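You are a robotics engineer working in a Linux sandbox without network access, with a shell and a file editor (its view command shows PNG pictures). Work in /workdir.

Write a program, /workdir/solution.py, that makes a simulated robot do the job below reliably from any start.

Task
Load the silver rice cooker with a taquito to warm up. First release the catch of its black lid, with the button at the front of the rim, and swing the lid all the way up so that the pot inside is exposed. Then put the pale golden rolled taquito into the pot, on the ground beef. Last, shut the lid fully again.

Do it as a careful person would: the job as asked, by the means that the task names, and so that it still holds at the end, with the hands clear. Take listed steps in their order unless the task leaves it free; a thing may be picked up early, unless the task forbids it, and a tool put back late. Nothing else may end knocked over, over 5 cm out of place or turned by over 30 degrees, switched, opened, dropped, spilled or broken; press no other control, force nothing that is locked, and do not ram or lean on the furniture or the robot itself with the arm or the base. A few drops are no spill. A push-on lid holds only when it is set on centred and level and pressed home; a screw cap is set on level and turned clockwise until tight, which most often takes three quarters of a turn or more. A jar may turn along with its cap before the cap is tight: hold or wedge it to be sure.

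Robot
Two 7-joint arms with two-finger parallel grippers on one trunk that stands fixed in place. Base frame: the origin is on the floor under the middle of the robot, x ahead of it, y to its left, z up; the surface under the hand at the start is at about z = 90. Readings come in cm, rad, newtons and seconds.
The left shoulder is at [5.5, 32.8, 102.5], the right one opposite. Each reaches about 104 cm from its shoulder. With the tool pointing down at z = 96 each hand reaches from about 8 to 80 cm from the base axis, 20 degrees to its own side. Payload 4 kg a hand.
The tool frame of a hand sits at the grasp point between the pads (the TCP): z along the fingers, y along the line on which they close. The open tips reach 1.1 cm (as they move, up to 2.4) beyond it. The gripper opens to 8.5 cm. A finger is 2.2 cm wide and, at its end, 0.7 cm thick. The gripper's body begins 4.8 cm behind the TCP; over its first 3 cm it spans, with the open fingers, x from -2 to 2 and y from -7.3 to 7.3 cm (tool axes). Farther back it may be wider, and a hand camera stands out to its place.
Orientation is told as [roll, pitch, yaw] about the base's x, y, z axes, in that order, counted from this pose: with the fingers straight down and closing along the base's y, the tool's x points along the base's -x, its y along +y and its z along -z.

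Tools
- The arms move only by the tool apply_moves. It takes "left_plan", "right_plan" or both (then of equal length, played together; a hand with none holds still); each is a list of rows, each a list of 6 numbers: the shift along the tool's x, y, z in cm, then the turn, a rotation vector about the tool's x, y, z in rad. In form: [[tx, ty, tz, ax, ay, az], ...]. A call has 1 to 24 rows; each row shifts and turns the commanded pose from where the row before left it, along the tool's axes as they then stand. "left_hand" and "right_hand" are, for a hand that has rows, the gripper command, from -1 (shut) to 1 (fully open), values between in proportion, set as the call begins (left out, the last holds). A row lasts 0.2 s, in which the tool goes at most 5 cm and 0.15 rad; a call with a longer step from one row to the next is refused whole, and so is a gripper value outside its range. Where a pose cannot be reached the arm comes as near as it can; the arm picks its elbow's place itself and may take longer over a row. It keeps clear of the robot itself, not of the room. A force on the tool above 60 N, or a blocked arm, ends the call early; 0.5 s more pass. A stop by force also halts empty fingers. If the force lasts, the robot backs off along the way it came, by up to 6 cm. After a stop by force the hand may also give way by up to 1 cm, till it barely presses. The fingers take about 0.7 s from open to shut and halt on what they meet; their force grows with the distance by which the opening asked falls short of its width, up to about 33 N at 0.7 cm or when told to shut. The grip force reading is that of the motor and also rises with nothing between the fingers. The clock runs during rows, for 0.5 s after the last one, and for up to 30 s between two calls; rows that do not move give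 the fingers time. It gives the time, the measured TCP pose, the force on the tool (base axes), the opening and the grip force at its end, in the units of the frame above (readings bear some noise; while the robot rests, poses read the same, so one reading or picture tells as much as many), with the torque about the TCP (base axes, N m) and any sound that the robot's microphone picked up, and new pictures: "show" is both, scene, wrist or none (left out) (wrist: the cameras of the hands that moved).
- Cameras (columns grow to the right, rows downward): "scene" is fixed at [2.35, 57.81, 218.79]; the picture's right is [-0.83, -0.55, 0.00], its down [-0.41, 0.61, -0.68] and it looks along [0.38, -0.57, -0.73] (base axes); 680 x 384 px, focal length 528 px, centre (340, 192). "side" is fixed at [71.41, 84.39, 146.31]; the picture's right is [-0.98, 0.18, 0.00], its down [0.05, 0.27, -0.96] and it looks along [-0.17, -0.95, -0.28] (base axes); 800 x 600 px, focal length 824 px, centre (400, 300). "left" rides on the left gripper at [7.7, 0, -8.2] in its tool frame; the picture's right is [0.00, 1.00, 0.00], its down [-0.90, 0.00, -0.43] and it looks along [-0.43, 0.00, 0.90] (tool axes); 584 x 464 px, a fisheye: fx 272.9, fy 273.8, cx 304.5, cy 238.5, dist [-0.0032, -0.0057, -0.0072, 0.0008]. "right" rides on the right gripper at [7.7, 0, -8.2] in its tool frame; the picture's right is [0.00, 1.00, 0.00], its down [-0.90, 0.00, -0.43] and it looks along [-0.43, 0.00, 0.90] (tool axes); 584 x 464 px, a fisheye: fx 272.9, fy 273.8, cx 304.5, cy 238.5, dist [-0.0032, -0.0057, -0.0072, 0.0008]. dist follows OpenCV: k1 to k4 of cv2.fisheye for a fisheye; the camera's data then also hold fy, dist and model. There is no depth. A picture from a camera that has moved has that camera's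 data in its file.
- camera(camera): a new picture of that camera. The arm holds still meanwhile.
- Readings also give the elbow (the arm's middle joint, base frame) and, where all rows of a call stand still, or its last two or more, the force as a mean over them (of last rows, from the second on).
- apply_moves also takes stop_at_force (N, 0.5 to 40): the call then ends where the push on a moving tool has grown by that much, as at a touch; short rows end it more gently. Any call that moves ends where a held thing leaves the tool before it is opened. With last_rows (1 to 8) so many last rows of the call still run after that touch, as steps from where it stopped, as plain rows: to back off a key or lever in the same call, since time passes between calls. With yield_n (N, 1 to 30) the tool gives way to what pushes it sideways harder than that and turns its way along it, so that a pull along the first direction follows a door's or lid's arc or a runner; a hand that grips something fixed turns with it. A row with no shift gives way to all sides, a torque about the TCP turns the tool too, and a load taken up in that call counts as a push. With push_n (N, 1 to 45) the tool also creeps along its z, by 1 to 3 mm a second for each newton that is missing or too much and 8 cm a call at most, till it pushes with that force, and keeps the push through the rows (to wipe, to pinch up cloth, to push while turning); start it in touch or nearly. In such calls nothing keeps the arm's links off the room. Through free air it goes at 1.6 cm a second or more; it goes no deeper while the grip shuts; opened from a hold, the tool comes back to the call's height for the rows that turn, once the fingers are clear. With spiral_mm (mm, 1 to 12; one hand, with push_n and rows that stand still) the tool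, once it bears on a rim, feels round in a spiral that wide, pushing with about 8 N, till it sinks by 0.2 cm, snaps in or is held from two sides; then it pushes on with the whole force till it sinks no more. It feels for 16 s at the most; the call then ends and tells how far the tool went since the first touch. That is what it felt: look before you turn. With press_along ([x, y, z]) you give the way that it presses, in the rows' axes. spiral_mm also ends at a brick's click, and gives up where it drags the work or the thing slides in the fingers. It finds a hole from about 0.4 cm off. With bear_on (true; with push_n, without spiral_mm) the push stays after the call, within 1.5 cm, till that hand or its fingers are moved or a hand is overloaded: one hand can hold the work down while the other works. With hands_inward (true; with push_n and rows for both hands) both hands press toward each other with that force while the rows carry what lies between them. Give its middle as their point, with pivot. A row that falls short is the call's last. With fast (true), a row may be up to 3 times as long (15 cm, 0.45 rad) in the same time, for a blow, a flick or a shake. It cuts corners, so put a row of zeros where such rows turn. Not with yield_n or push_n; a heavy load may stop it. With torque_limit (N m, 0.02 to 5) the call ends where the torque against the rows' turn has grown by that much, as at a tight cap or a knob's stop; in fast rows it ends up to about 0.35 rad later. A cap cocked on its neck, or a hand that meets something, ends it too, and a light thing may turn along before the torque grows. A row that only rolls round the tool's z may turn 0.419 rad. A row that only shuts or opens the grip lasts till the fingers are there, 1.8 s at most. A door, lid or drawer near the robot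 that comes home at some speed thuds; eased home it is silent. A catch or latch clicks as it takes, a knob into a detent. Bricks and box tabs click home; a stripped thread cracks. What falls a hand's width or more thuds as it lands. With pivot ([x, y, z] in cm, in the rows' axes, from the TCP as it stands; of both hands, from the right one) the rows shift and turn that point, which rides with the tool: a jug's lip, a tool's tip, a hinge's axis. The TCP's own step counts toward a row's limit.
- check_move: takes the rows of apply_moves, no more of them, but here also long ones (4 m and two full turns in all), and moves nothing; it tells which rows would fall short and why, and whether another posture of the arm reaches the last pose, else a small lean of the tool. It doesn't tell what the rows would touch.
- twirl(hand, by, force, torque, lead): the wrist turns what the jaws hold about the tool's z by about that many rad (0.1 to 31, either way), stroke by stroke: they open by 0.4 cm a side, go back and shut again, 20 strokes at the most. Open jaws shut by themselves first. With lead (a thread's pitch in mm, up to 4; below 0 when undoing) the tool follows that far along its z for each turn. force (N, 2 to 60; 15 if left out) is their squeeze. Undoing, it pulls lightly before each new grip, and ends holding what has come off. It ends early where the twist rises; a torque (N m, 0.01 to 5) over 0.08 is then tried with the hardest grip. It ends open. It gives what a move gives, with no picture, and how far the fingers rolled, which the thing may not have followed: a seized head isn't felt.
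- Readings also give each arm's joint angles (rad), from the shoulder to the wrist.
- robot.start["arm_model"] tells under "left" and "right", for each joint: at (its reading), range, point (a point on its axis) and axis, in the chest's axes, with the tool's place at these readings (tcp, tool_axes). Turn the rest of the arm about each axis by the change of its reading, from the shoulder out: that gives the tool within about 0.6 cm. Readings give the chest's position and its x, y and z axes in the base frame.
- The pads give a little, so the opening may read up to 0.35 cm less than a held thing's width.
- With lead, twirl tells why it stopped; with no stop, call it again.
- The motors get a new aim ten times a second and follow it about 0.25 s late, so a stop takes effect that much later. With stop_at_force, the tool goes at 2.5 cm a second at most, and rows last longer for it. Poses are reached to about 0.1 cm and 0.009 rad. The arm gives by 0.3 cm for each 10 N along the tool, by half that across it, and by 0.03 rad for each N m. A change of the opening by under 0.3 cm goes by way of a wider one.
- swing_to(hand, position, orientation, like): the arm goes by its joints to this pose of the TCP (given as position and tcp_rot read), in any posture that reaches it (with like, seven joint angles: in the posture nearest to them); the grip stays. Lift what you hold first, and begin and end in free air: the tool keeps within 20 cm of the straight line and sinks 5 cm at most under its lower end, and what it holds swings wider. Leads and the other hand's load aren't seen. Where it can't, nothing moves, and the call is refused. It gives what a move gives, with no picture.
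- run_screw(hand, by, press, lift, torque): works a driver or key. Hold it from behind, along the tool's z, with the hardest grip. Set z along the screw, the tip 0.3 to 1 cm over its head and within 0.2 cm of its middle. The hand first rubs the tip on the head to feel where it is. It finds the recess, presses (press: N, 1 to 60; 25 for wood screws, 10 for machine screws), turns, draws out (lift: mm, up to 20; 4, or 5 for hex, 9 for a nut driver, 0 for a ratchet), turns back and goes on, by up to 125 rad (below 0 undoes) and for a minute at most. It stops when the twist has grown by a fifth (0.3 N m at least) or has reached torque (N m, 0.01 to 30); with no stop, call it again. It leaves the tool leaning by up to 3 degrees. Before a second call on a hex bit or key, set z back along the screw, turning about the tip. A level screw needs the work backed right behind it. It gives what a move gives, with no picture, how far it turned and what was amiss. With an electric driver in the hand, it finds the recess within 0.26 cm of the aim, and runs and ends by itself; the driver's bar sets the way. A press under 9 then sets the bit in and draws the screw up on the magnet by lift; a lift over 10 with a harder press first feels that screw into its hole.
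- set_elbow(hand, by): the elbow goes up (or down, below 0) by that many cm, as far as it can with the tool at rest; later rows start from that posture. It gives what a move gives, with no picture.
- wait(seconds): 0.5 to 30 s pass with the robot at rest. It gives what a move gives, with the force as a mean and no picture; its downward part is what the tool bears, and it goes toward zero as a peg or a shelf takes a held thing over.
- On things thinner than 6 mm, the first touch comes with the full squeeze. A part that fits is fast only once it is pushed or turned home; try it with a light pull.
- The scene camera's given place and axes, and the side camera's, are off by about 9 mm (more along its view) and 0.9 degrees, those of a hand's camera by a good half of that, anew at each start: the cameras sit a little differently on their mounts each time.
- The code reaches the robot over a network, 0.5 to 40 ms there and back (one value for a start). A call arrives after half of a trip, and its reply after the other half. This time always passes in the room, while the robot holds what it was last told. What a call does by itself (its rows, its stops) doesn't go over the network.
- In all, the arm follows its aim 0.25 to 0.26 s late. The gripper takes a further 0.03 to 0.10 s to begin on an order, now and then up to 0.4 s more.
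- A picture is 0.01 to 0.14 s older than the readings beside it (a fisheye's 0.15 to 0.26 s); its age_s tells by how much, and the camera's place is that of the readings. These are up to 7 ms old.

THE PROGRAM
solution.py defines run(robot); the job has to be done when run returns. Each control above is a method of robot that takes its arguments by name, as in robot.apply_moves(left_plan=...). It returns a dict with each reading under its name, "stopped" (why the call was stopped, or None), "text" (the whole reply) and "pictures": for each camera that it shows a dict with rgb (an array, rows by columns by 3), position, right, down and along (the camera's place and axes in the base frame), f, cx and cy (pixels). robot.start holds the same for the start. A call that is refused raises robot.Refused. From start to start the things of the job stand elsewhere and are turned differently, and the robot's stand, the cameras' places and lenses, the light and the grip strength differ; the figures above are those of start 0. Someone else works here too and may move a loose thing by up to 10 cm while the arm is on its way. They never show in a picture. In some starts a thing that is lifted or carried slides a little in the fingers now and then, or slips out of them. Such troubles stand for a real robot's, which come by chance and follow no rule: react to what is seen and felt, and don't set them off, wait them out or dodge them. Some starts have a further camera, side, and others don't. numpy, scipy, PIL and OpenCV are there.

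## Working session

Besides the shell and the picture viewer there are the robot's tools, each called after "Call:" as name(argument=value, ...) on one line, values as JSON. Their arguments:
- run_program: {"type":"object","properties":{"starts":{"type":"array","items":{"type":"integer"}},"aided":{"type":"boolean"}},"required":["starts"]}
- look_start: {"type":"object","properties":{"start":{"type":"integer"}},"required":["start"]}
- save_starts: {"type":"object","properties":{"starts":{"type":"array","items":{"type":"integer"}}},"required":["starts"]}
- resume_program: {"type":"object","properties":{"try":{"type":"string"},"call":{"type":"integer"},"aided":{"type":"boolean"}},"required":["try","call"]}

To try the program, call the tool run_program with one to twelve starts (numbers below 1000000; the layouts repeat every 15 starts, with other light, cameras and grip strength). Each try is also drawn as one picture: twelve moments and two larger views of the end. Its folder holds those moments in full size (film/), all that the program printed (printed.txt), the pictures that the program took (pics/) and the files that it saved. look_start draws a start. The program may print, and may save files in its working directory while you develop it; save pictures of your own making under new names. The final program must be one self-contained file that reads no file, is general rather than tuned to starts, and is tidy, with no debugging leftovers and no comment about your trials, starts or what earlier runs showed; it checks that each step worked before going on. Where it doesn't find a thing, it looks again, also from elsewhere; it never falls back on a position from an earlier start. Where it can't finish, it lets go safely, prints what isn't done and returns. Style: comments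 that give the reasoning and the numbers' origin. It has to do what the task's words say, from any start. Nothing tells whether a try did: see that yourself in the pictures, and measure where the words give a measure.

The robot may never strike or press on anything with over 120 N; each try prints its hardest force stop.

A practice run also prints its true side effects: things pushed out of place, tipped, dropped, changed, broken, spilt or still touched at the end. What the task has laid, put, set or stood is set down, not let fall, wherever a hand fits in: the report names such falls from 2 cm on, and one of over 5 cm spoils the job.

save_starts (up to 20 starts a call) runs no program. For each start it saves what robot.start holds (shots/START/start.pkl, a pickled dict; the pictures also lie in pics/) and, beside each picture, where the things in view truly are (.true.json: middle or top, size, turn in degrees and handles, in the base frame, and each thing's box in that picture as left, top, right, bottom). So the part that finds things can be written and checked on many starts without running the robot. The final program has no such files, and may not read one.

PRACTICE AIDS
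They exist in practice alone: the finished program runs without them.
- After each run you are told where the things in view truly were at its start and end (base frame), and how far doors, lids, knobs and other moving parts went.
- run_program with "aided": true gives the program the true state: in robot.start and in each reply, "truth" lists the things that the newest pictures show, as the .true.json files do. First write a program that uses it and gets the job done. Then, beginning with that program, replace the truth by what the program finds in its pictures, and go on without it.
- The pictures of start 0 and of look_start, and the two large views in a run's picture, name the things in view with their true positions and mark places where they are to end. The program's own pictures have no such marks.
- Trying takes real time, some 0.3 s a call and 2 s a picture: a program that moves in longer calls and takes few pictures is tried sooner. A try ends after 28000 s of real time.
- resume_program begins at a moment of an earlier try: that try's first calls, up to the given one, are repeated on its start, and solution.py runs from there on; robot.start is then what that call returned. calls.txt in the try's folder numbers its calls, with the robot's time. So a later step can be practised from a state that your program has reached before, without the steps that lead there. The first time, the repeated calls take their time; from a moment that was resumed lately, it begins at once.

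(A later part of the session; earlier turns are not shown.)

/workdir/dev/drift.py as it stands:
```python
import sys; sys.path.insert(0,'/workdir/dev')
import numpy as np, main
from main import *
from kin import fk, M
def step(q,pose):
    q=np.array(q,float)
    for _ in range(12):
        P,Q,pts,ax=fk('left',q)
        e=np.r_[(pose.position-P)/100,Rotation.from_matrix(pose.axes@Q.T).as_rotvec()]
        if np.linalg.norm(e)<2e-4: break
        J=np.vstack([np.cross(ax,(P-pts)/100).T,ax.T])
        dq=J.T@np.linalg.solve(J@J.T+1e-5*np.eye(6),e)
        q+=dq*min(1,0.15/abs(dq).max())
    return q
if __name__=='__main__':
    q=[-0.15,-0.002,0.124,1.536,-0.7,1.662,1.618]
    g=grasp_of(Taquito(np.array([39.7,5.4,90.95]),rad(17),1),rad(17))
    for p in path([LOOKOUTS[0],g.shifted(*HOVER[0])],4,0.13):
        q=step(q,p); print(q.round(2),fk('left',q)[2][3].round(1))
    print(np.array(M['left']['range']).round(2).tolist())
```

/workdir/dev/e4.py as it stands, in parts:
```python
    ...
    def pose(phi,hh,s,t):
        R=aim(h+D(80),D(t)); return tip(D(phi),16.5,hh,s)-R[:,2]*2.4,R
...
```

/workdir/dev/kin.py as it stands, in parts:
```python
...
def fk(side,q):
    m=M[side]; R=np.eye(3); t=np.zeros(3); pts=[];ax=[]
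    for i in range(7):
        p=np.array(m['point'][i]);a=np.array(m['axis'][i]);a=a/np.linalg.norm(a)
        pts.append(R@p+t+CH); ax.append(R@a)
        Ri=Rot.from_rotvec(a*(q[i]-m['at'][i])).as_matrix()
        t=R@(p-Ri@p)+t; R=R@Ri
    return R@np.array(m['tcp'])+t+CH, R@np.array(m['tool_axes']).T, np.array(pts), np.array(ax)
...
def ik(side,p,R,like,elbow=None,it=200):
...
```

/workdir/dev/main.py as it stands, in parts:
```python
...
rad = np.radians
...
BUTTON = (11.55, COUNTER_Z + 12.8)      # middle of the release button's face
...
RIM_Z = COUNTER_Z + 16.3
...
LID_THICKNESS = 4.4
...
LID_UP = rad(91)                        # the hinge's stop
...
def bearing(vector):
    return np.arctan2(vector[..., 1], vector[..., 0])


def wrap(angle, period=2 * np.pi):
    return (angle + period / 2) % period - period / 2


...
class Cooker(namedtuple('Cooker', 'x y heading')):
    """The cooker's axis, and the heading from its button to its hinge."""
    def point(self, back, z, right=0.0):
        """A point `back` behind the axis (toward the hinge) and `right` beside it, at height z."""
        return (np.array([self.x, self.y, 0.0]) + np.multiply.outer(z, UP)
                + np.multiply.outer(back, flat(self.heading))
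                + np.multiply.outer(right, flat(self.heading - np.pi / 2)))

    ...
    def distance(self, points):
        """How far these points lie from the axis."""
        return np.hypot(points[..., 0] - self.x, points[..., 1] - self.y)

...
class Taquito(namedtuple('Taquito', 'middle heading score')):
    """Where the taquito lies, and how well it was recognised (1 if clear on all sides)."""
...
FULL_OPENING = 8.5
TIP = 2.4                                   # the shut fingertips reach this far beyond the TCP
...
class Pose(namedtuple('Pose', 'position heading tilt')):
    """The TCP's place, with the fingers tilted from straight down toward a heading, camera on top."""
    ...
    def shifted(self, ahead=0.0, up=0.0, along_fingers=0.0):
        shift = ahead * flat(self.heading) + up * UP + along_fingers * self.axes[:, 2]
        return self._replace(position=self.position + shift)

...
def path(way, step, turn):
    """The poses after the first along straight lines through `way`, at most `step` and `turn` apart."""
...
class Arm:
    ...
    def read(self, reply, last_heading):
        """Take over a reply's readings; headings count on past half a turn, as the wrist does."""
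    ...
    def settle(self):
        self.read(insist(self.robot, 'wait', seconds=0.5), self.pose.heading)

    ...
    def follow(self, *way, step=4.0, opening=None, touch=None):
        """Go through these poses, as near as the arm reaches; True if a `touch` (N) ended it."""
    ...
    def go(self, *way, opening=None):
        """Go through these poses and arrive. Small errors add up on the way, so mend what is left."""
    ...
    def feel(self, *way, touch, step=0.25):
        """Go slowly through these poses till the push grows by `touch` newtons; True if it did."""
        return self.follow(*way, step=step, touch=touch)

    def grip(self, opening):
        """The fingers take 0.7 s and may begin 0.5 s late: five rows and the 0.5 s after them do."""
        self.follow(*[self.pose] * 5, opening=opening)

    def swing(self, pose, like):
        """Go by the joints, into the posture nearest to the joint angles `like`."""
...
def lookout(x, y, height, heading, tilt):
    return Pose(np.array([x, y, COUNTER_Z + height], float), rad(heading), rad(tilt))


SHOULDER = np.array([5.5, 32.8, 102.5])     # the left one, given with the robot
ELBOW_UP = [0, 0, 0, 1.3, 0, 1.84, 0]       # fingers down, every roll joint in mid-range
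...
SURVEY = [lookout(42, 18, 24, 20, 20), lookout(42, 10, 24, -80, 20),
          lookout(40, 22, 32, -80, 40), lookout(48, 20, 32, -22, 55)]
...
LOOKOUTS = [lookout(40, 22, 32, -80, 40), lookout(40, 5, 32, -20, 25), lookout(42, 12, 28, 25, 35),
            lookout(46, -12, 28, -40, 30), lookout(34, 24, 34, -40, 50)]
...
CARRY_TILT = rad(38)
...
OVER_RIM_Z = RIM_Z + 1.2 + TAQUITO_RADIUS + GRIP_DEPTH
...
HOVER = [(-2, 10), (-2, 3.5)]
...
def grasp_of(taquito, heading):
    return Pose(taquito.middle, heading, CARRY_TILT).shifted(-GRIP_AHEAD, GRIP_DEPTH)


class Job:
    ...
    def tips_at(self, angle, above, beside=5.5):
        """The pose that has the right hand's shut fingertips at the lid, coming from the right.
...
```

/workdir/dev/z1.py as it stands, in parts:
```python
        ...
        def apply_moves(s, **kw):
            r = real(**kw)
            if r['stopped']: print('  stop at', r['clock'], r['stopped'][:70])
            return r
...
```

Call:
resume_program(try="034_start1018", call=49, aided=true)

```text
start 1018: the program ran to its end; ended at 78 s after 6 calls; force stops 0; side effects: none; picture: runs/038_start1018/film.png
truly, at the start (base frame, cm): rice cooker lid middle [82.6, 6.7, 108.1], turned to 1.2 degrees (shut 0.0, open 91.0); taquito middle [39.5, -12.6, 90.9], turned -168.0 degrees; black air fryer plug middle [59.0, -53.8, 106.2], turned -180.0 degrees; cooking spoon middle [70.5, -26.5, 91.5], turned 68.0 degrees; small bowl middle [62.0, 54.5, 92.0], turned -90.0 degrees; packet drawer middle [49.6, -33.9, 74.2], slid to 0.0 (shut 0.0, open 34.0); lid release button middle [73.5, 13.0, 102.8], slid to -0.0 (shut 0.0, open 0.4); potato wedge bag middle [75.8, 32.1, 92.0]
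truly, at the end (base frame, cm): rice cooker lid middle [93.5, -0.7, 116.6], turned to 91.0 degrees (shut 0.0, open 91.0); taquito middle [82.3, 6.6, 103.6], turned 145.0 degrees; inner pot middle [82.5, 6.8, 99.8], turned -124.0 degrees; rice cooker middle [83.0, 6.4, 98.2], turned -124.0 degrees; lid release button middle [73.5, 13.0, 102.8], slid to -0.0 (shut 0.0, open 0.4); orange air fryer timer dial middle [95.3, 18.4, 116.7], turned to 0.0 degrees (shut 0.0, open 240.0); orange air fryer basket middle [102.5, 26.6, 100.2], turned -77.0 degrees; orange air fryer heat dial middle [92.4, 30.8, 116.7], turned to 0.0 degrees (shut 0.0, open 240.0); potato wedge bag middle [75.8, 32.1, 92.0]; rice cooker cord middle [109.7, 12.3, 91.9]; black air fryer plug middle [59.0, -53.8, 106.2], turned -180.0 degrees; orange air fryer middle [107.7, 27.8, 107.0], turned -77.0 degrees; cooking spoon middle [70.5, -26.5, 91.5], turned 68.0 degrees; black air fryer heat dial middle [96.1, -31.8, 114.9], turned to 0.0 degrees (shut 0.0, open 240.0)
truly, parts that move: rice cooker lid turns from 0 (shut) to 91 (open) degrees: 1.2 at the start, 1.2 to 91 on the way, 91 at the end; packet drawer slides from 0 (shut) to 340 (open) mm: 0 at the start, 0 to 0 on the way, 0 at the end; lid release button slides from 0 (shut) to 4 (open) mm: -0 at the start, -0 to -0 on the way, -0 at the end; orange air fryer timer dial turns from 0 (shut) to 240 (open) degrees: 0 at the start, 0 to 0 on the way, 0 at the end; orange air fryer heat dial turns from 0 (shut) to 240 (open) degrees: 0 at the start, 0 to 0 on the way, 0 at the end; black air fryer heat dial turns from 0 (shut) to 240 (open) degrees: 0 at the start, 0 to 0 on the way, 0 at the end
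{'clock': 74.9, 'left_position': [81.71, 7.28, 106.0], 'left_opening': 3.64, 'left_wrist_force': [-0.3, 0.1, -0.8], 'stopped': None} []
[([82.3, 6.6, 103.6], 145.0, 11)]
    76.0 []
[([82.3, 6.6, 103.6], 145.0, 11)]
    77.1 []
[([82.3, 6.6, 103.6], 145.0, 11)]
    78.2 []
```

```bash
cd /workdir; cp dev/main.py solution.py
```

```text
(no output)
```

```bash
cd /workdir; cat > solution.py <<'EOF'
import time
def run(robot):
    def mv(tag, rows, **k):
        t = time.time(); r = robot.apply_moves(left_plan=rows, **k)
        return f"{tag} wall {time.time()-t:.1f} {[l for l in r['text'].split(chr(10)) if 'heard' in l] or ''}"
    def tq():
        p = robot.camera(camera='left')
        return [(x['centre'], x['tilt']) for x in p.get('truth') or [] if x['name'] == 'taquito']
    out = [[0.95, 0, -2.27, 0, 0, 0]] * 2
    back = [[-0.95, 0, 2.27, 0, 0, 0]] * 2
    for k in range(14):
        a = mv('out', out); z = tq()
        if not z or z[0][0][2] < 100: print(k, a, z); break
        b = mv('in', back); c = mv('rest', [[0] * 6] * 5)
        print(k, a, z, b, c)
EOF
```

```text
(no output)
```

Call:
resume_program(try="034_start1018", call=49, aided=true)

```text
start 1018: the program ran to its end; ended at 111 s after 42 calls; force stops 0; side effects: none; picture: runs/039_start1018/film.png
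truly, at the start (base frame, cm): rice cooker lid middle [82.6, 6.7, 108.1], turned to 1.2 degrees (shut 0.0, open 91.0); taquito middle [39.5, -12.6, 90.9], turned -168.0 degrees; black air fryer plug middle [59.0, -53.8, 106.2], turned -180.0 degrees; cooking spoon middle [70.5, -26.5, 91.5], turned 68.0 degrees; small bowl middle [62.0, 54.5, 92.0], turned -90.0 degrees; packet drawer middle [49.6, -33.9, 74.2], slid to 0.0 (shut 0.0, open 34.0); lid release button middle [73.5, 13.0, 102.8], slid to -0.0 (shut 0.0, open 0.4); potato wedge bag middle [75.8, 32.1, 92.0]
truly, at the end (base frame, cm): rice cooker lid middle [93.5, -0.7, 116.6], turned to 91.0 degrees (shut 0.0, open 91.0); taquito middle [84.3, 9.4, 94.9], turned 146.0 degrees; inner pot middle [82.5, 6.8, 99.8], turned -124.0 degrees; lid release button middle [73.5, 13.0, 102.8], slid to -0.0 (shut 0.0, open 0.4); rice cooker middle [83.0, 6.4, 98.2], turned -124.0 degrees; orange air fryer timer dial middle [95.3, 18.4, 116.7], turned to 0.0 degrees (shut 0.0, open 240.0); orange air fryer heat dial middle [92.4, 30.8, 116.7], turned to 0.0 degrees (shut 0.0, open 240.0); orange air fryer basket middle [102.5, 26.6, 100.2], turned -77.0 degrees; potato wedge bag middle [75.8, 32.1, 92.0]; black air fryer plug middle [59.0, -53.8, 106.2], turned -180.0 degrees; orange air fryer middle [107.7, 27.8, 107.0], turned -77.0 degrees; rice cooker cord middle [109.7, 12.3, 91.9]; black air fryer heat dial middle [96.1, -31.8, 114.9], turned to 0.0 degrees (shut 0.0, open 240.0); cooking spoon middle [70.5, -26.5, 91.5], turned 68.0 degrees
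truly, parts that move: rice cooker lid turns from 0 (shut) to 91 (open) degrees: 1.2 at the start, 1.2 to 91 on the way, 91 at the end; packet drawer slides from 0 (shut) to 340 (open) mm: 0 at the start, 0 to 0 on the way, 0 at the end; lid release button slides from 0 (shut) to 4 (open) mm: -0 at the start, -0 to -0 on the way, -0 at the end; orange air fryer timer dial turns from 0 (shut) to 240 (open) degrees: 0 at the start, 0 to 0 on the way, 0 at the end; orange air fryer heat dial turns from 0 (shut) to 240 (open) degrees: 0 at the start, 0 to 0 on the way, 0 at the end; black air fryer heat dial turns from 0 (shut) to 240 (open) degrees: 0 at the start, 0 to 0 on the way, 0 at the end
0 out wall 66.5  [([82.3, 6.6, 103.6], 11)] in wall 91.6  rest wall 106.8 
1 out wall 68.9  [([82.3, 6.6, 103.6], 12)] in wall 70.8  rest wall 93.5 
2 out wall 73.9  [([82.3, 6.6, 103.5], 13)] in wall 57.7  rest wall 69.7 
3 out wall 44.2  [([82.3, 6.6, 103.5], 13)] in wall 45.9  rest wall 40.9 
4 out wall 41.3  [([82.3, 6.6, 103.5], 13)] in wall 47.3  rest wall 54.5 
5 out wall 38.1  [([82.3, 6.6, 103.4], 12)] in wall 44.6  rest wall 56.1 
6 out wall 33.4  [([82.3, 6.6, 103.4], 12)] in wall 44.0  rest wall 63.3 
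7 out wall 44.9  [([82.3, 6.6, 103.4], 12)] in wall 46.9  rest wall 51.1 
8 out wall 34.1  [([82.3, 6.6, 103.3], 12)] in wall 50.5  rest wall 61.3 
9 out wall 34.3  [([82.4, 6.6, 103.3], 12)] in wall 36.8  rest wall 2.5 
10 out wall 0.8  [([84.3, 9.4, 94.9], 180)]
```

```bash
cd /workdir; cp dev/main.py solution.py; python3 - <<'EOF'
w=eval(open('/workdir/runs/020_start116/wall.txt').read()); print([(c,t) for k,c,t in w if c>60])
EOF
```

```text
[(60.7, 4.1), (63.6, 3.6), (64.7, 2.1), (65.7, 2.9), (66.7, 2.7), (67.6, 2.4), (70.2, 4.9), (71.0, 1.3), (72.9, 4.8), (73.9, 3.0), (75.4, 7.1), (76.4, 4.0), (79.2, 8.1), (80.0, 2.0), (83.1, 218.0), (84.6, 203.3), (85.7, 92.4), (87.0, 105.8), (88.0, 63.7), (89.8, 122.6), (90.8, 2.6), (92.5, 2.3), (99.4, 11.5), (100.1, 2.3), (101.1, 1.3), (103.0, 2.6), (106.6, 5.5), (108.9, 117.6), (110.9, 4.5), (112.5, 3.1), (113.2, 2.8), (114.2, 1.6)]
```

```bash
cd /workdir; python3 - <<'EOF'
import glob
for f in sorted(glob.glob('runs/020_*/wall.txt'))+['runs/019_start3/wall.txt','runs/019_start12/wall.txt','runs/019_start13/wall.txt','runs/014_start11/wall.txt','runs/026_start205/wall.txt','runs/026_start217/wall.txt','runs/026_start219/wall.txt']:
    try: w=eval(open(f).read())
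    except OSError: print(f,'none'); continue
    out=[];prev=0;on=False
    rows=[]
    for k,c,t in w:
        rows.append((k,c-prev,t)); prev=c
    i0=next((i for i,r in enumerate(rows) if r[2]/max(r[1],.5)>14),None)
    if i0 is None: print(f,'never'); continue
    print(f.split('/')[1],' '.join(f'{k}{d:.1f}:{t/d:.0f}' for k,d,t in rows[max(i0,len(rows)-19):] if d>0.2))
EOF
```

```text
020_start105 a0.8:5 a2.2:3 a1.5:137 a0.9:121 a1.1:84 w1.0:83 a3.2:75 w1.0:2 a1.6:1 s6.9:1 a0.7:4 w1.0:1 a1.8:2 a3.7:1 a2.4:67 a1.9:73 a1.6:51 a0.7:42 w1.0:1
020_start106 a0.7:2 a2.1:4 a1.6:130 a0.9:157 a1.1:104 w1.0:82 a2.0:82 w1.0:85 a2.2:5 s7.2:2 a0.7:4 w1.1:1 a1.9:1 a3.5:1 a2.4:65 a2.0:77 a1.5:59 a0.7:44 w1.0:1
020_start107 a0.8:6 a2.1:39 a1.5:162 a1.7:111 a1.2:79 w1.0:85 a1.9:81 w1.0:79 a1.7:9 s7.0:2 a0.9:3 w1.0:1 a1.9:1 a3.7:1 a2.3:68 a2.1:61 a1.6:45 a0.7:21 w1.0:1
020_start108 a0.9:2 a2.1:27 a1.7:163 a1.1:147 a1.1:94 w1.0:83 a2.2:81 w1.0:56 a2.4:1 s7.2:2 a0.8:3 w1.0:1 a1.8:2 a4.3:1 a2.5:68 a2.0:73 a1.6:55 a0.7:33 w1.0:1
020_start109 a1.5:3 a2.9:58 a1.7:165 a0.9:119 a1.5:82 w1.0:86 a2.2:80 w1.0:79 a1.7:74 s6.9:9 a0.7:3 w1.0:1 a1.9:1 a3.5:1 a2.3:51 a2.1:42 a1.7:20 a0.7:20 w1.0:18
020_start110 a0.7:3 a2.4:3 a1.5:140 a0.9:118 a1.0:92 w1.0:81 a1.6:80 w1.0:86 a1.6:22 s7.0:1 a0.7:3 w1.0:1 a1.8:1 a3.5:2 a2.3:71 a2.0:69 a1.5:56 a0.7:30 w1.0:1
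020_start111 a0.8:4 a2.1:22 a1.5:159 a0.9:155 a1.1:122 w1.0:69 a2.5:74 w1.1:75 a1.6:81 s7.0:9 a0.7:3 w1.0:1 a1.8:2 a3.5:1 a2.3:69 a2.1:56 a1.5:42 a0.8:11 w1.0:1
020_start112 a0.8:4 a2.3:41 a1.6:130 a0.9:90 a1.3:82 w1.1:79 a2.0:79 w1.0:83 a1.7:79 s7.1:33 a0.7:1 w1.1:1 a1.9:1 a3.5:1 a3.1:17 a2.1:18 a2.3:10 a0.8:1 w1.0:1
020_start113 a1.6:2 s6.9:2 a0.7:3 w1.1:1 a1.8:1 a4.0:2 a1.6:2 a0.7:1 w1.0:1 s2.1:1 a0.7:2 w1.0:1 a1.8:1 a3.5:1 a2.4:70 a2.4:58 a1.6:42 a0.8:2 w1.0:1
020_start114 a0.8:4 a2.9:3 a1.5:135 a1.1:136 a1.0:114 w1.0:80 a1.9:71 w1.0:6 a1.6:1 s7.3:1 a0.8:3 w1.0:1 a1.8:1 a3.6:1 a2.3:70 a2.0:76 a1.6:75 a0.7:62 w1.0:57
020_start115 a0.7:5 a1.7:3 a1.6:130 a0.9:157 a1.1:103 w1.0:84 a2.0:68 w1.0:2 a1.6:1 s6.7:1 a0.8:3 w1.0:1 a1.8:1 a3.5:1 a2.4:69 a2.1:77 a1.5:73 a0.7:39 w1.0:1
020_start116 a0.8:3 a3.1:70 a1.5:136 a1.1:84 a1.3:81 w1.0:64 a1.8:68 w1.0:3 a1.7:1 s6.9:2 a0.7:3 w1.0:1 a1.9:1 a3.6:2 a2.3:51 a2.0:2 a1.6:2 a0.7:4 w1.0:2
019_start3 a1.7:35 a0.9:43 a1.5:43 w1.0:44 a1.8:43 w1.0:36 a1.6:1 s7.2:1 a0.7:3 w1.0:1 a1.8:1 a3.5:1 a4.1:43 a3.8:32 a1.6:2 a0.7:2 w1.0:2
019_start12 a1.5:31 a1.7:43 a1.2:42 w1.0:20 a2.5:38 w1.0:47 a1.7:31 s7.4:1 a0.7:3 w1.0:1 a2.6:1 a3.5:2 a4.9:44 a3.5:46 a1.5:43 a0.8:31 w1.0:14
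019_start13 a1.5:23 a0.9:39 a1.8:43 w1.0:31 a2.2:39 w1.0:42 a1.6:44 s6.9:1 a1.5:2 w1.0:1 a1.8:2 a3.5:1 a4.2:43 a3.4:50 a1.7:41 a0.7:12 w1.0:2
runs/014_start11/wall.txt none
026_start205 a2.3:16 a1.5:66 a0.9:57 a1.3:64 w1.0:67 a1.9:65 w1.0:64 a1.6:40 s6.7:2 a0.7:4 w1.0:2 a1.8:2 a3.5:2 a2.5:53 a2.0:59 a1.5:58 a0.7:50 w1.1:44
026_start217 a1.6:60 a1.1:63 a1.3:62 w1.0:70 a1.9:64 w1.1:28 a2.4:2 s7.0:2 a0.7:4 w1.0:2 a1.9:2 a3.6:2 a2.6:48 a2.1:65 a1.5:59 a0.9:21 w1.0:3
026_start219 a1.6:55 a1.1:58 a1.1:65 w1.0:72 a1.9:63 w1.0:33 a1.7:2 s7.3:2 a0.8:3 w1.0:2 a1.9:2 a3.5:2 a3.4:53 a2.1:59 a2.3:63 a0.8:27 w1.0:2
```

```bash
cd /workdir; cat > dev/z4.py <<'EOF'


import time as _tm
def run(robot):
    last = [robot.start['clock']]; line = []
    class R:
        Refused = robot.Refused; start = robot.start
        def __getattr__(s, k):
            def g(**kw):
                t = _tm.time(); r = getattr(robot, k)(**kw)
                if 'clock' in r and k != 'camera':
                    d = r['clock'] - last[0]; last[0] = r['clock']
                    line.append(f"{k[0]}{d:.1f}:{(_tm.time()-t)/d:.0f}")
                    if 'heard' in r['text']: line.append([l for l in r['text'].split('\n') if 'heard' in l][0])
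                return r
            return g
    def say(tag, cam='scene'):
        r = robot.camera(camera=cam)
        print(tag, ' '.join(line), [(x['name'][-4:], x['centre'], x.get('tilt'), x.get('now')) for x in r.get('truth') or [] if x['name'] in ('taquito', 'rice cooker lid')]); line.clear()
    job = Job(R()); c = job.cooker = Cooker(82.65, 6.75, -0.5945); left, right = job.left, job.right
    def rest(n=8):
        for _ in range(n):
            left.settle()
            if int(line[-1].split(':')[1]) < 5: break
    face = Pose(c.point(-25, RIM_Z + 8), c.heading, rad(76))
    left.follow(left.pose.shifted(-1.3, 5), Pose(c.point(-25, RIM_Z + 8), c.heading, rad(55))); rest(); say('exit', 'left')
    for back, up, tilt in ((-17, 10, 50), (-13, 9, 48), (-10, 7, 45)):
        left.follow(Pose(c.point(back, RIM_Z + up), c.heading, rad(tilt)), opening=FULL_OPENING); rest(); say(f'look {back}', 'left')
    left.follow(face); rest(); say('face', 'left')
    right.grip(0)
    behind = LID_THICKNESS + 3
    right.swing(job.tips_at(LID_UP, -10, 14), like=[0.4, 0.5, 0.7, 1.8, -2.1, 1.3, 2.1])
    right.go(job.tips_at(LID_UP, -10, 14), job.tips_at(LID_UP, behind, 13))
    right.feel(job.tips_at(LID_UP, behind), touch=6, step=2); say('behind', 'left')
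    right.follow(job.tips_at(LID_UP, LID_THICKNESS + 1.5), step=0.3); say('near', 'left')
    a = 91
    for step in (0.1, 0.1, 0.1, 0.25, 0.5, 1.0):
        a -= np.degrees(step * 12 / 17)
        right.follow(job.tips_at(rad(a), LID_THICKNESS), step=step); say(f'push {step*5} cm/s to {a:.0f}', 'left'); rest(); say('   rest', 'left')
EOF
cat dev/main.py dev/z4.py > solution.py
```

```text
(no output)
```

Call:
resume_program(try="034_start1018", call=49, aided=true)

```text
start 1018: the program ran to its end; ended at 152 s after 65 calls; force stops 0; side effects: rice cooker lid is still touched; picture: runs/040_start1018/film.png
truly, at the start (base frame, cm): rice cooker lid middle [82.6, 6.7, 108.1], turned to 1.2 degrees (shut 0.0, open 91.0); taquito middle [39.5, -12.6, 90.9], turned -168.0 degrees; black air fryer plug middle [59.0, -53.8, 106.2], turned -180.0 degrees; cooking spoon middle [70.5, -26.5, 91.5], turned 68.0 degrees; small bowl middle [62.0, 54.5, 92.0], turned -90.0 degrees; packet drawer middle [49.6, -33.9, 74.2], slid to 0.0 (shut 0.0, open 34.0); lid release button middle [73.5, 13.0, 102.8], slid to -0.0 (shut 0.0, open 0.4); potato wedge bag middle [75.8, 32.1, 92.0]
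truly, at the end (base frame, cm): rice cooker lid middle [82.8, 6.6, 109.1], turned to 6.4 degrees (shut 0.0, open 91.0); taquito middle [82.4, 6.6, 103.2], turned 145.0 degrees; inner pot middle [82.5, 6.8, 99.8], turned -125.0 degrees; lid release button middle [73.5, 13.0, 102.8], slid to -0.0 (shut 0.0, open 0.4); rice cooker middle [83.0, 6.4, 98.2], turned -125.0 degrees; orange air fryer timer dial middle [95.3, 18.4, 116.7], turned to 0.0 degrees (shut 0.0, open 240.0); potato wedge bag middle [75.8, 32.1, 92.0]; orange air fryer heat dial middle [92.4, 30.8, 116.7], turned to 0.0 degrees (shut 0.0, open 240.0); orange air fryer basket middle [102.5, 26.6, 100.2], turned -77.0 degrees; cooking spoon middle [70.5, -26.5, 91.5], turned 68.0 degrees; small bowl middle [62.0, 54.5, 92.0], turned -90.0 degrees; black air fryer heat dial middle [96.1, -31.8, 114.9], turned to 0.0 degrees (shut 0.0, open 240.0); orange air fryer middle [107.7, 27.8, 107.0], turned -77.0 degrees; rice cooker cord middle [109.7, 12.3, 91.9]
truly, parts that move: rice cooker lid turns from 0 (shut) to 91 (open) degrees: 1.2 at the start, 1.2 to 91 on the way, 6.4 at the end; packet drawer slides from 0 (shut) to 340 (open) mm: 0 at the start, 0 to 0 on the way, 0 at the end; lid release button slides from 0 (shut) to 4 (open) mm: -0 at the start, -0 to -0 on the way, -0 at the end; orange air fryer timer dial turns from 0 (shut) to 240 (open) degrees: 0 at the start, 0 to 0 on the way, 0 at the end; orange air fryer heat dial turns from 0 (shut) to 240 (open) degrees: 0 at the start, 0 to 0 on the way, 0 at the end; black air fryer heat dial turns from 0 (shut) to 240 (open) degrees: 0 at the start, 0 to 0 on the way, 0 at the end; black air fryer timer dial turns from 0 (shut) to 240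 (open) degrees: 0 at the start, 0 to 0 on the way, 0 at the end
exit a2.4:46 w1.0:42 w1.1:1 [(' lid', [93.5, -0.7, 116.6], None, 91.0), ('uito', [82.3, 6.6, 103.6], 12, None)]
look -17 a2.0:1 w1.0:1 [(' lid', [93.5, -0.7, 116.6], None, 91.0), ('uito', [82.3, 6.6, 103.6], 12, None)]
look -13 a1.0:23 w1.0:48 w1.1:44 w1.0:49 w1.1:46 w1.0:50 w1.0:13 w1.1:1 [(' lid', [93.5, -0.7, 116.6], None, 91.0), ('uito', [82.3, 6.6, 103.5], 12, None)]
look -10 a1.6:43 w1.1:47 w1.0:30 w1.1:1 [(' lid', [93.5, -0.7, 116.6], None, 91.0), ('uito', [82.3, 6.6, 103.5], 12, None)]
face a2.3:34 w1.0:1 [(' lid', [93.5, -0.7, 116.6], None, 91.0), ('uito', [82.3, 6.6, 103.5], 13, None)]
behind a1.6:1 s6.9:1 a1.7:1 a3.6:1 [(' lid', [93.5, -0.7, 116.6], None, 91.0), ('uito', [82.3, 6.6, 103.5], 13, None)]
near a1.6:1 [(' lid', [93.5, -0.7, 116.6], None, 91.0), ('uito', [82.3, 6.6, 103.5], 13, None)]
push 0.5 cm/s to 87 a5.4:31 a1.2:46 [(' lid', [92.3, 0.0, 116.8], None, 83.9), ('uito', [82.3, 6.6, 103.4], 12, None)]
   rest w1.1:42 w1.0:13 w1.0:1 [(' lid', [92.4, 0.0, 116.8], None, 84.0), ('uito', [82.3, 6.6, 103.4], 12, None)]
push 0.5 cm/s to 83 a3.2:38 [(' lid', [91.7, 0.5, 116.8], None, 80.1), ('uito', [82.3, 6.6, 103.4], 12, None)]
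   rest w1.1:44 w1.1:30 w1.0:1 [(' lid', [91.7, 0.5, 116.8], None, 80.0), ('uito', [82.3, 6.6, 103.4], 12, None)]
push 0.5 cm/s to 79 a3.2:38 [(' lid', [91.0, 0.9, 116.8], None, 75.6), ('uito', [82.3, 6.6, 103.3], 12, None)]
   rest w1.1:12 w1.0:2 [(' lid', [91.0, 0.9, 116.8], None, 75.6), ('uito', [82.3, 6.6, 103.3], 12, None)]
push 1.25 cm/s to 69 a3.0:39 [(' lid', [89.5, 2.0, 116.5], None, 66.1), ('uito', [82.3, 6.6, 103.3], 12, None)]
   rest w1.1:17 w1.1:1 [(' lid', [89.5, 2.0, 116.5], None, 66.1), ('uito', [82.3, 6.6, 103.3], 12, None)]
push 2.5 cm/s to 49 a3.0:44 [(' lid', [86.6, 4.0, 115.1], None, 46.5), ('uito', [82.4, 6.6, 103.3], 12, None)]
   rest w1.1:46 w1.0:44 w1.0:1 [(' lid', [86.6, 4.0, 115.1], None, 46.4), ('uito', [82.4, 6.6, 103.3], 12, None)]
push 5.0 cm/s to 8 a3.0:52 [(' lid', [82.8, 6.6, 109.0], None, 6.3), ('uito', [82.4, 6.6, 103.2], 12, None)]
   rest w1.1:11 w1.1:1 [(' lid', [82.8, 6.6, 109.1], None, 6.4), ('uito', [82.4, 6.6, 103.2], 12, None)]
```

```bash
cd /workdir; cp dev/main.py solution.py
```

```text
(no output)
```

```bash
cd /workdir; cat > dev/drift2.py <<'EOF'
import sys; sys.path.insert(0,'/workdir/dev')
import numpy as np
from main import *
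from kin import fk, M, ik
from drift import step
from multiprocessing import Pool
LO,HI=np.array(M['left']['range']).T
def top(q,pose):
    q=np.array(q)
    for _ in range(80):
        P,Q,pts,ax=fk('left',q)
        J=np.vstack([np.cross(ax,(P-pts)/100).T,ax.T]); n=np.linalg.svd(J)[2][-1]
        c=[step(q+s*0.05*n,pose) for s in(1,-1)]; z=[fk('left',x)[2][3][2] if (x>LO).all() and (x<HI).all() else 0 for x in c]
        if max(z)<pts[3][2]+0.005: break
        q=c[int(np.argmax(z))]
    return q
class Sim:
    def __init__(s,q,pose,mode): s.q,s.pose,s.mode=np.array(q),pose,mode; s.worst=(99,'',None); s.lim=(9,''); s.n=0; s.tag=''
    def elbow(s): return fk('left',s.q)[2][3]
    def follow(s,*way):
        for p in path([s.pose,*way],4,0.13):
            s.q=step(s.q,p); e=s.elbow(); d=np.hypot(e[0]+15,e[1])
            if d<s.worst[0]: s.worst=(d,s.tag,e.round())
            m=min((s.q-LO).min(),(HI-s.q).min())
            if m<s.lim[0]: s.lim=(m,s.tag+str(int(np.argmin(np.minimum(s.q-LO,HI-s.q)))))
        s.pose=way[-1]
    def travel(s,pose):
        if not s.mode: return s.follow(pose)
        for p in path([s.pose,pose],*s.mode[:2]):
            s.follow(p); e=s.elbow()
            if e[0]<s.mode[2] and e[1]<s.mode[3]: s.q=top(s.q,p); s.n+=1
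COOK=[(77.6,1.7),(72.6,6.7),(82.6,6.7),(72.6,11.7)]
def prefix(c,mode):
    p0=lookout(36.3,32.9,32,0,0); q,_=ik('left',p0.position,p0.axes,ELBOW_UP); s=Sim(q,p0,mode); s.tag='survey'
    for p in SURVEY: s.follow(p)
    face=Pose(c.point(-25,RIM_Z+8),c.heading,rad(76)); s.tag='face'; s.travel(face)
    s.tag='button'; s.follow(Pose(c.point(-BUTTON[0],BUTTON[1]-1),c.heading,rad(70)).shifted(along_fingers=-TIP)); s.travel(face)
    return s,face
def one(a):
    seed,mode=a; rng=np.random.default_rng(seed); c=Cooker(*COOK[seed%4],rad(-34.5))
    while True:
        m=np.array([rng.uniform(c.x-48,c.x-18),rng.uniform(c.y-30,c.y+14),90.95])
        if c.distance(m)>24: break
    h=rng.uniform(0,np.pi); s,face=prefix(c,mode)
    best=bearing(m-SHOULDER); g=grasp_of(Taquito(m,h,1),best+wrap(h-best,np.pi))
    s.tag='look'; s.travel(LOOKOUTS[0])
    for k in range(1,1+seed//4%3):      # approaches that are broken off
        s.tag='hover'; s.travel(g.shifted(*HOVER[0])); s.follow(g.shifted(*HOVER[1]),g.shifted(-2,9.5)); s.tag='look'; s.travel(LOOKOUTS[k])
    s.tag='hover'; s.travel(g.shifted(*HOVER[0])); s.tag='down'; s.follow(g.shifted(*HOVER[1]),g,g.shifted(up=6))
    s.tag='carry'; s.follow(Pose(c.point(-24,OVER_RIM_Z,14),c.heading,CARRY_TILT))
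    s.tag='pot'; s.follow(Pose(c.point(-2.5,OVER_RIM_Z),c.heading,CARRY_TILT)); e=s.elbow()
    s.tag='face2'; s.follow(Pose(c.point(-17,RIM_Z+10),c.heading,rad(50))); s.travel(face)
    return s.worst,s.lim,s.n,m[:2].round(),round(np.degrees(g.heading)),e
if __name__=='__main__':
    from collections import Counter
    for mode in eval(sys.argv[1]):
        with Pool() as P: R=P.map(one,[(k,mode) for k in range(int(sys.argv[2]))])
        d=np.array([r[0][0] for r in R]); print(mode,'clearance pct',np.percentile(d,[0,5,25,50]).round(1),'<14:',(d<14).sum(),'<20:',(d<20).sum(),'of',len(d),'raises',np.mean([r[2] for r in R]).round(1),'limit hits',Counter(r[1][1] for r in R if r[1][0]<0), 'pot elbow y',np.percentile([r[5][1] for r in R],[0,50,100]).round())
        for r in sorted(R,key=lambda r:r[0][0])[:3]: print('    ',round(r[0][0],1),r[0][1:],r[3],r[4])
EOF
nproc; time OMP_NUM_THREADS=1 python3 dev/drift2.py "[None,(16,0.5,5,28),(12,0.4,8,30)]" 120
```

```text
2
None clearance pct [ 2.3  6.  17.9 30. ] <14: 26 <20: 32 of 120 raises 0.0 limit hits Counter({'down3': 5, 'face23': 2}) pot elbow y [12. 28. 47.]
     2.3 ('hover', array([-13.,   0., 121.])) [35. 15.] 44
     2.8 ('down', array([-12.,  -0., 121.])) [37. 13.] 34
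     3.7 ('down', array([-11.,  -1., 121.])) [ 37. -10.] 16
(16, 0.5, 5, 28) clearance pct [11.1 17.1 26.5 30. ] <14: 3 <20: 14 of 120 raises 0.3 limit hits Counter({'down3': 4, 'face20': 4, 'face22': 3, 'face23': 2, 'hover2': 2, 'carry2': 1, 'look3': 1}) pot elbow y [16. 27. 47.]
     11.1 ('hover', array([-13.,  11., 133.])) [34. -8.] 33
     13.1 ('hover', array([-11.,  13., 135.])) [38. -8.] 22
     13.9 ('hover', array([-12.,  13., 135.])) [ 37. -10.] 16
(12, 0.4, 8, 30) clearance pct [17.9 24.6 29.5 30. ] <14: 0 <20: 1 of 120 raises 0.5 limit hits Counter({'down3': 4, 'hover2': 4, 'face23': 2, 'carry2': 1}) pot elbow y [16. 28. 49.]
     17.9 ('hover', array([-14.,  18., 136.])) [35.  2.] -12
     21.7 ('hover', array([ -9.,  21., 140.])) [38.  2.] -17
     22.0 ('hover', array([-11.,  22., 139.])) [34. -8.] 33
real	0m26.262s
user	0m49.086s
sys	0m0.190s
```

```bash
cd /workdir; cmp dev/main.py solution.py && echo same; wc dev/main.py; ls dev; ls runs | tail -20
```

```text
same
  900  5491 44704 dev/main.py
aided1.py
aided2.py
build.sh
cal.py
cal2.py
cyc.py
data.py
drift.py
drift2.py
e1.py
e2.py
e3.py
e4.py
ed1.py
ed2.py
ed3.py
ed4.py
ed5.py
ed6.py
ed7.py
ed8.py
geo.py
head_arc.py
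kin.py
layouts.py
lib.py
main.py
main_v1.py
main_v2.py
mont.py
mounts.pkl
p1.py
p2.py
p3.py
p4.py
p5.py
p6.py
p7.py
part1.py
q1.py
q2.py
q3.py
q4.py
q5.py
r1.py
rep.sh
setups.pkl
sink.py
t1.py
t2.py
t3.py
t4.py
t5.py
t6.py
t7.py
tab2.py
v1.py
v2.py
v3.py
v4.py
wrap.py
x1.py
x2.py
x2lay.py
x3.py
y0.py
y1.py
y2.py
z1.py
z2.py
z3.py
z4.py
033_start1015
033_start1016
034_start1017
034_start1018
034_start1019
034_start123460
034_start20532
034_start31873
034_start47324
034_start58209
034_start66601
034_start73458
034_start81215
034_start90007
035_start81215
036_start1018
037_start1018
038_start1018
039_start1018
040_start1018
```

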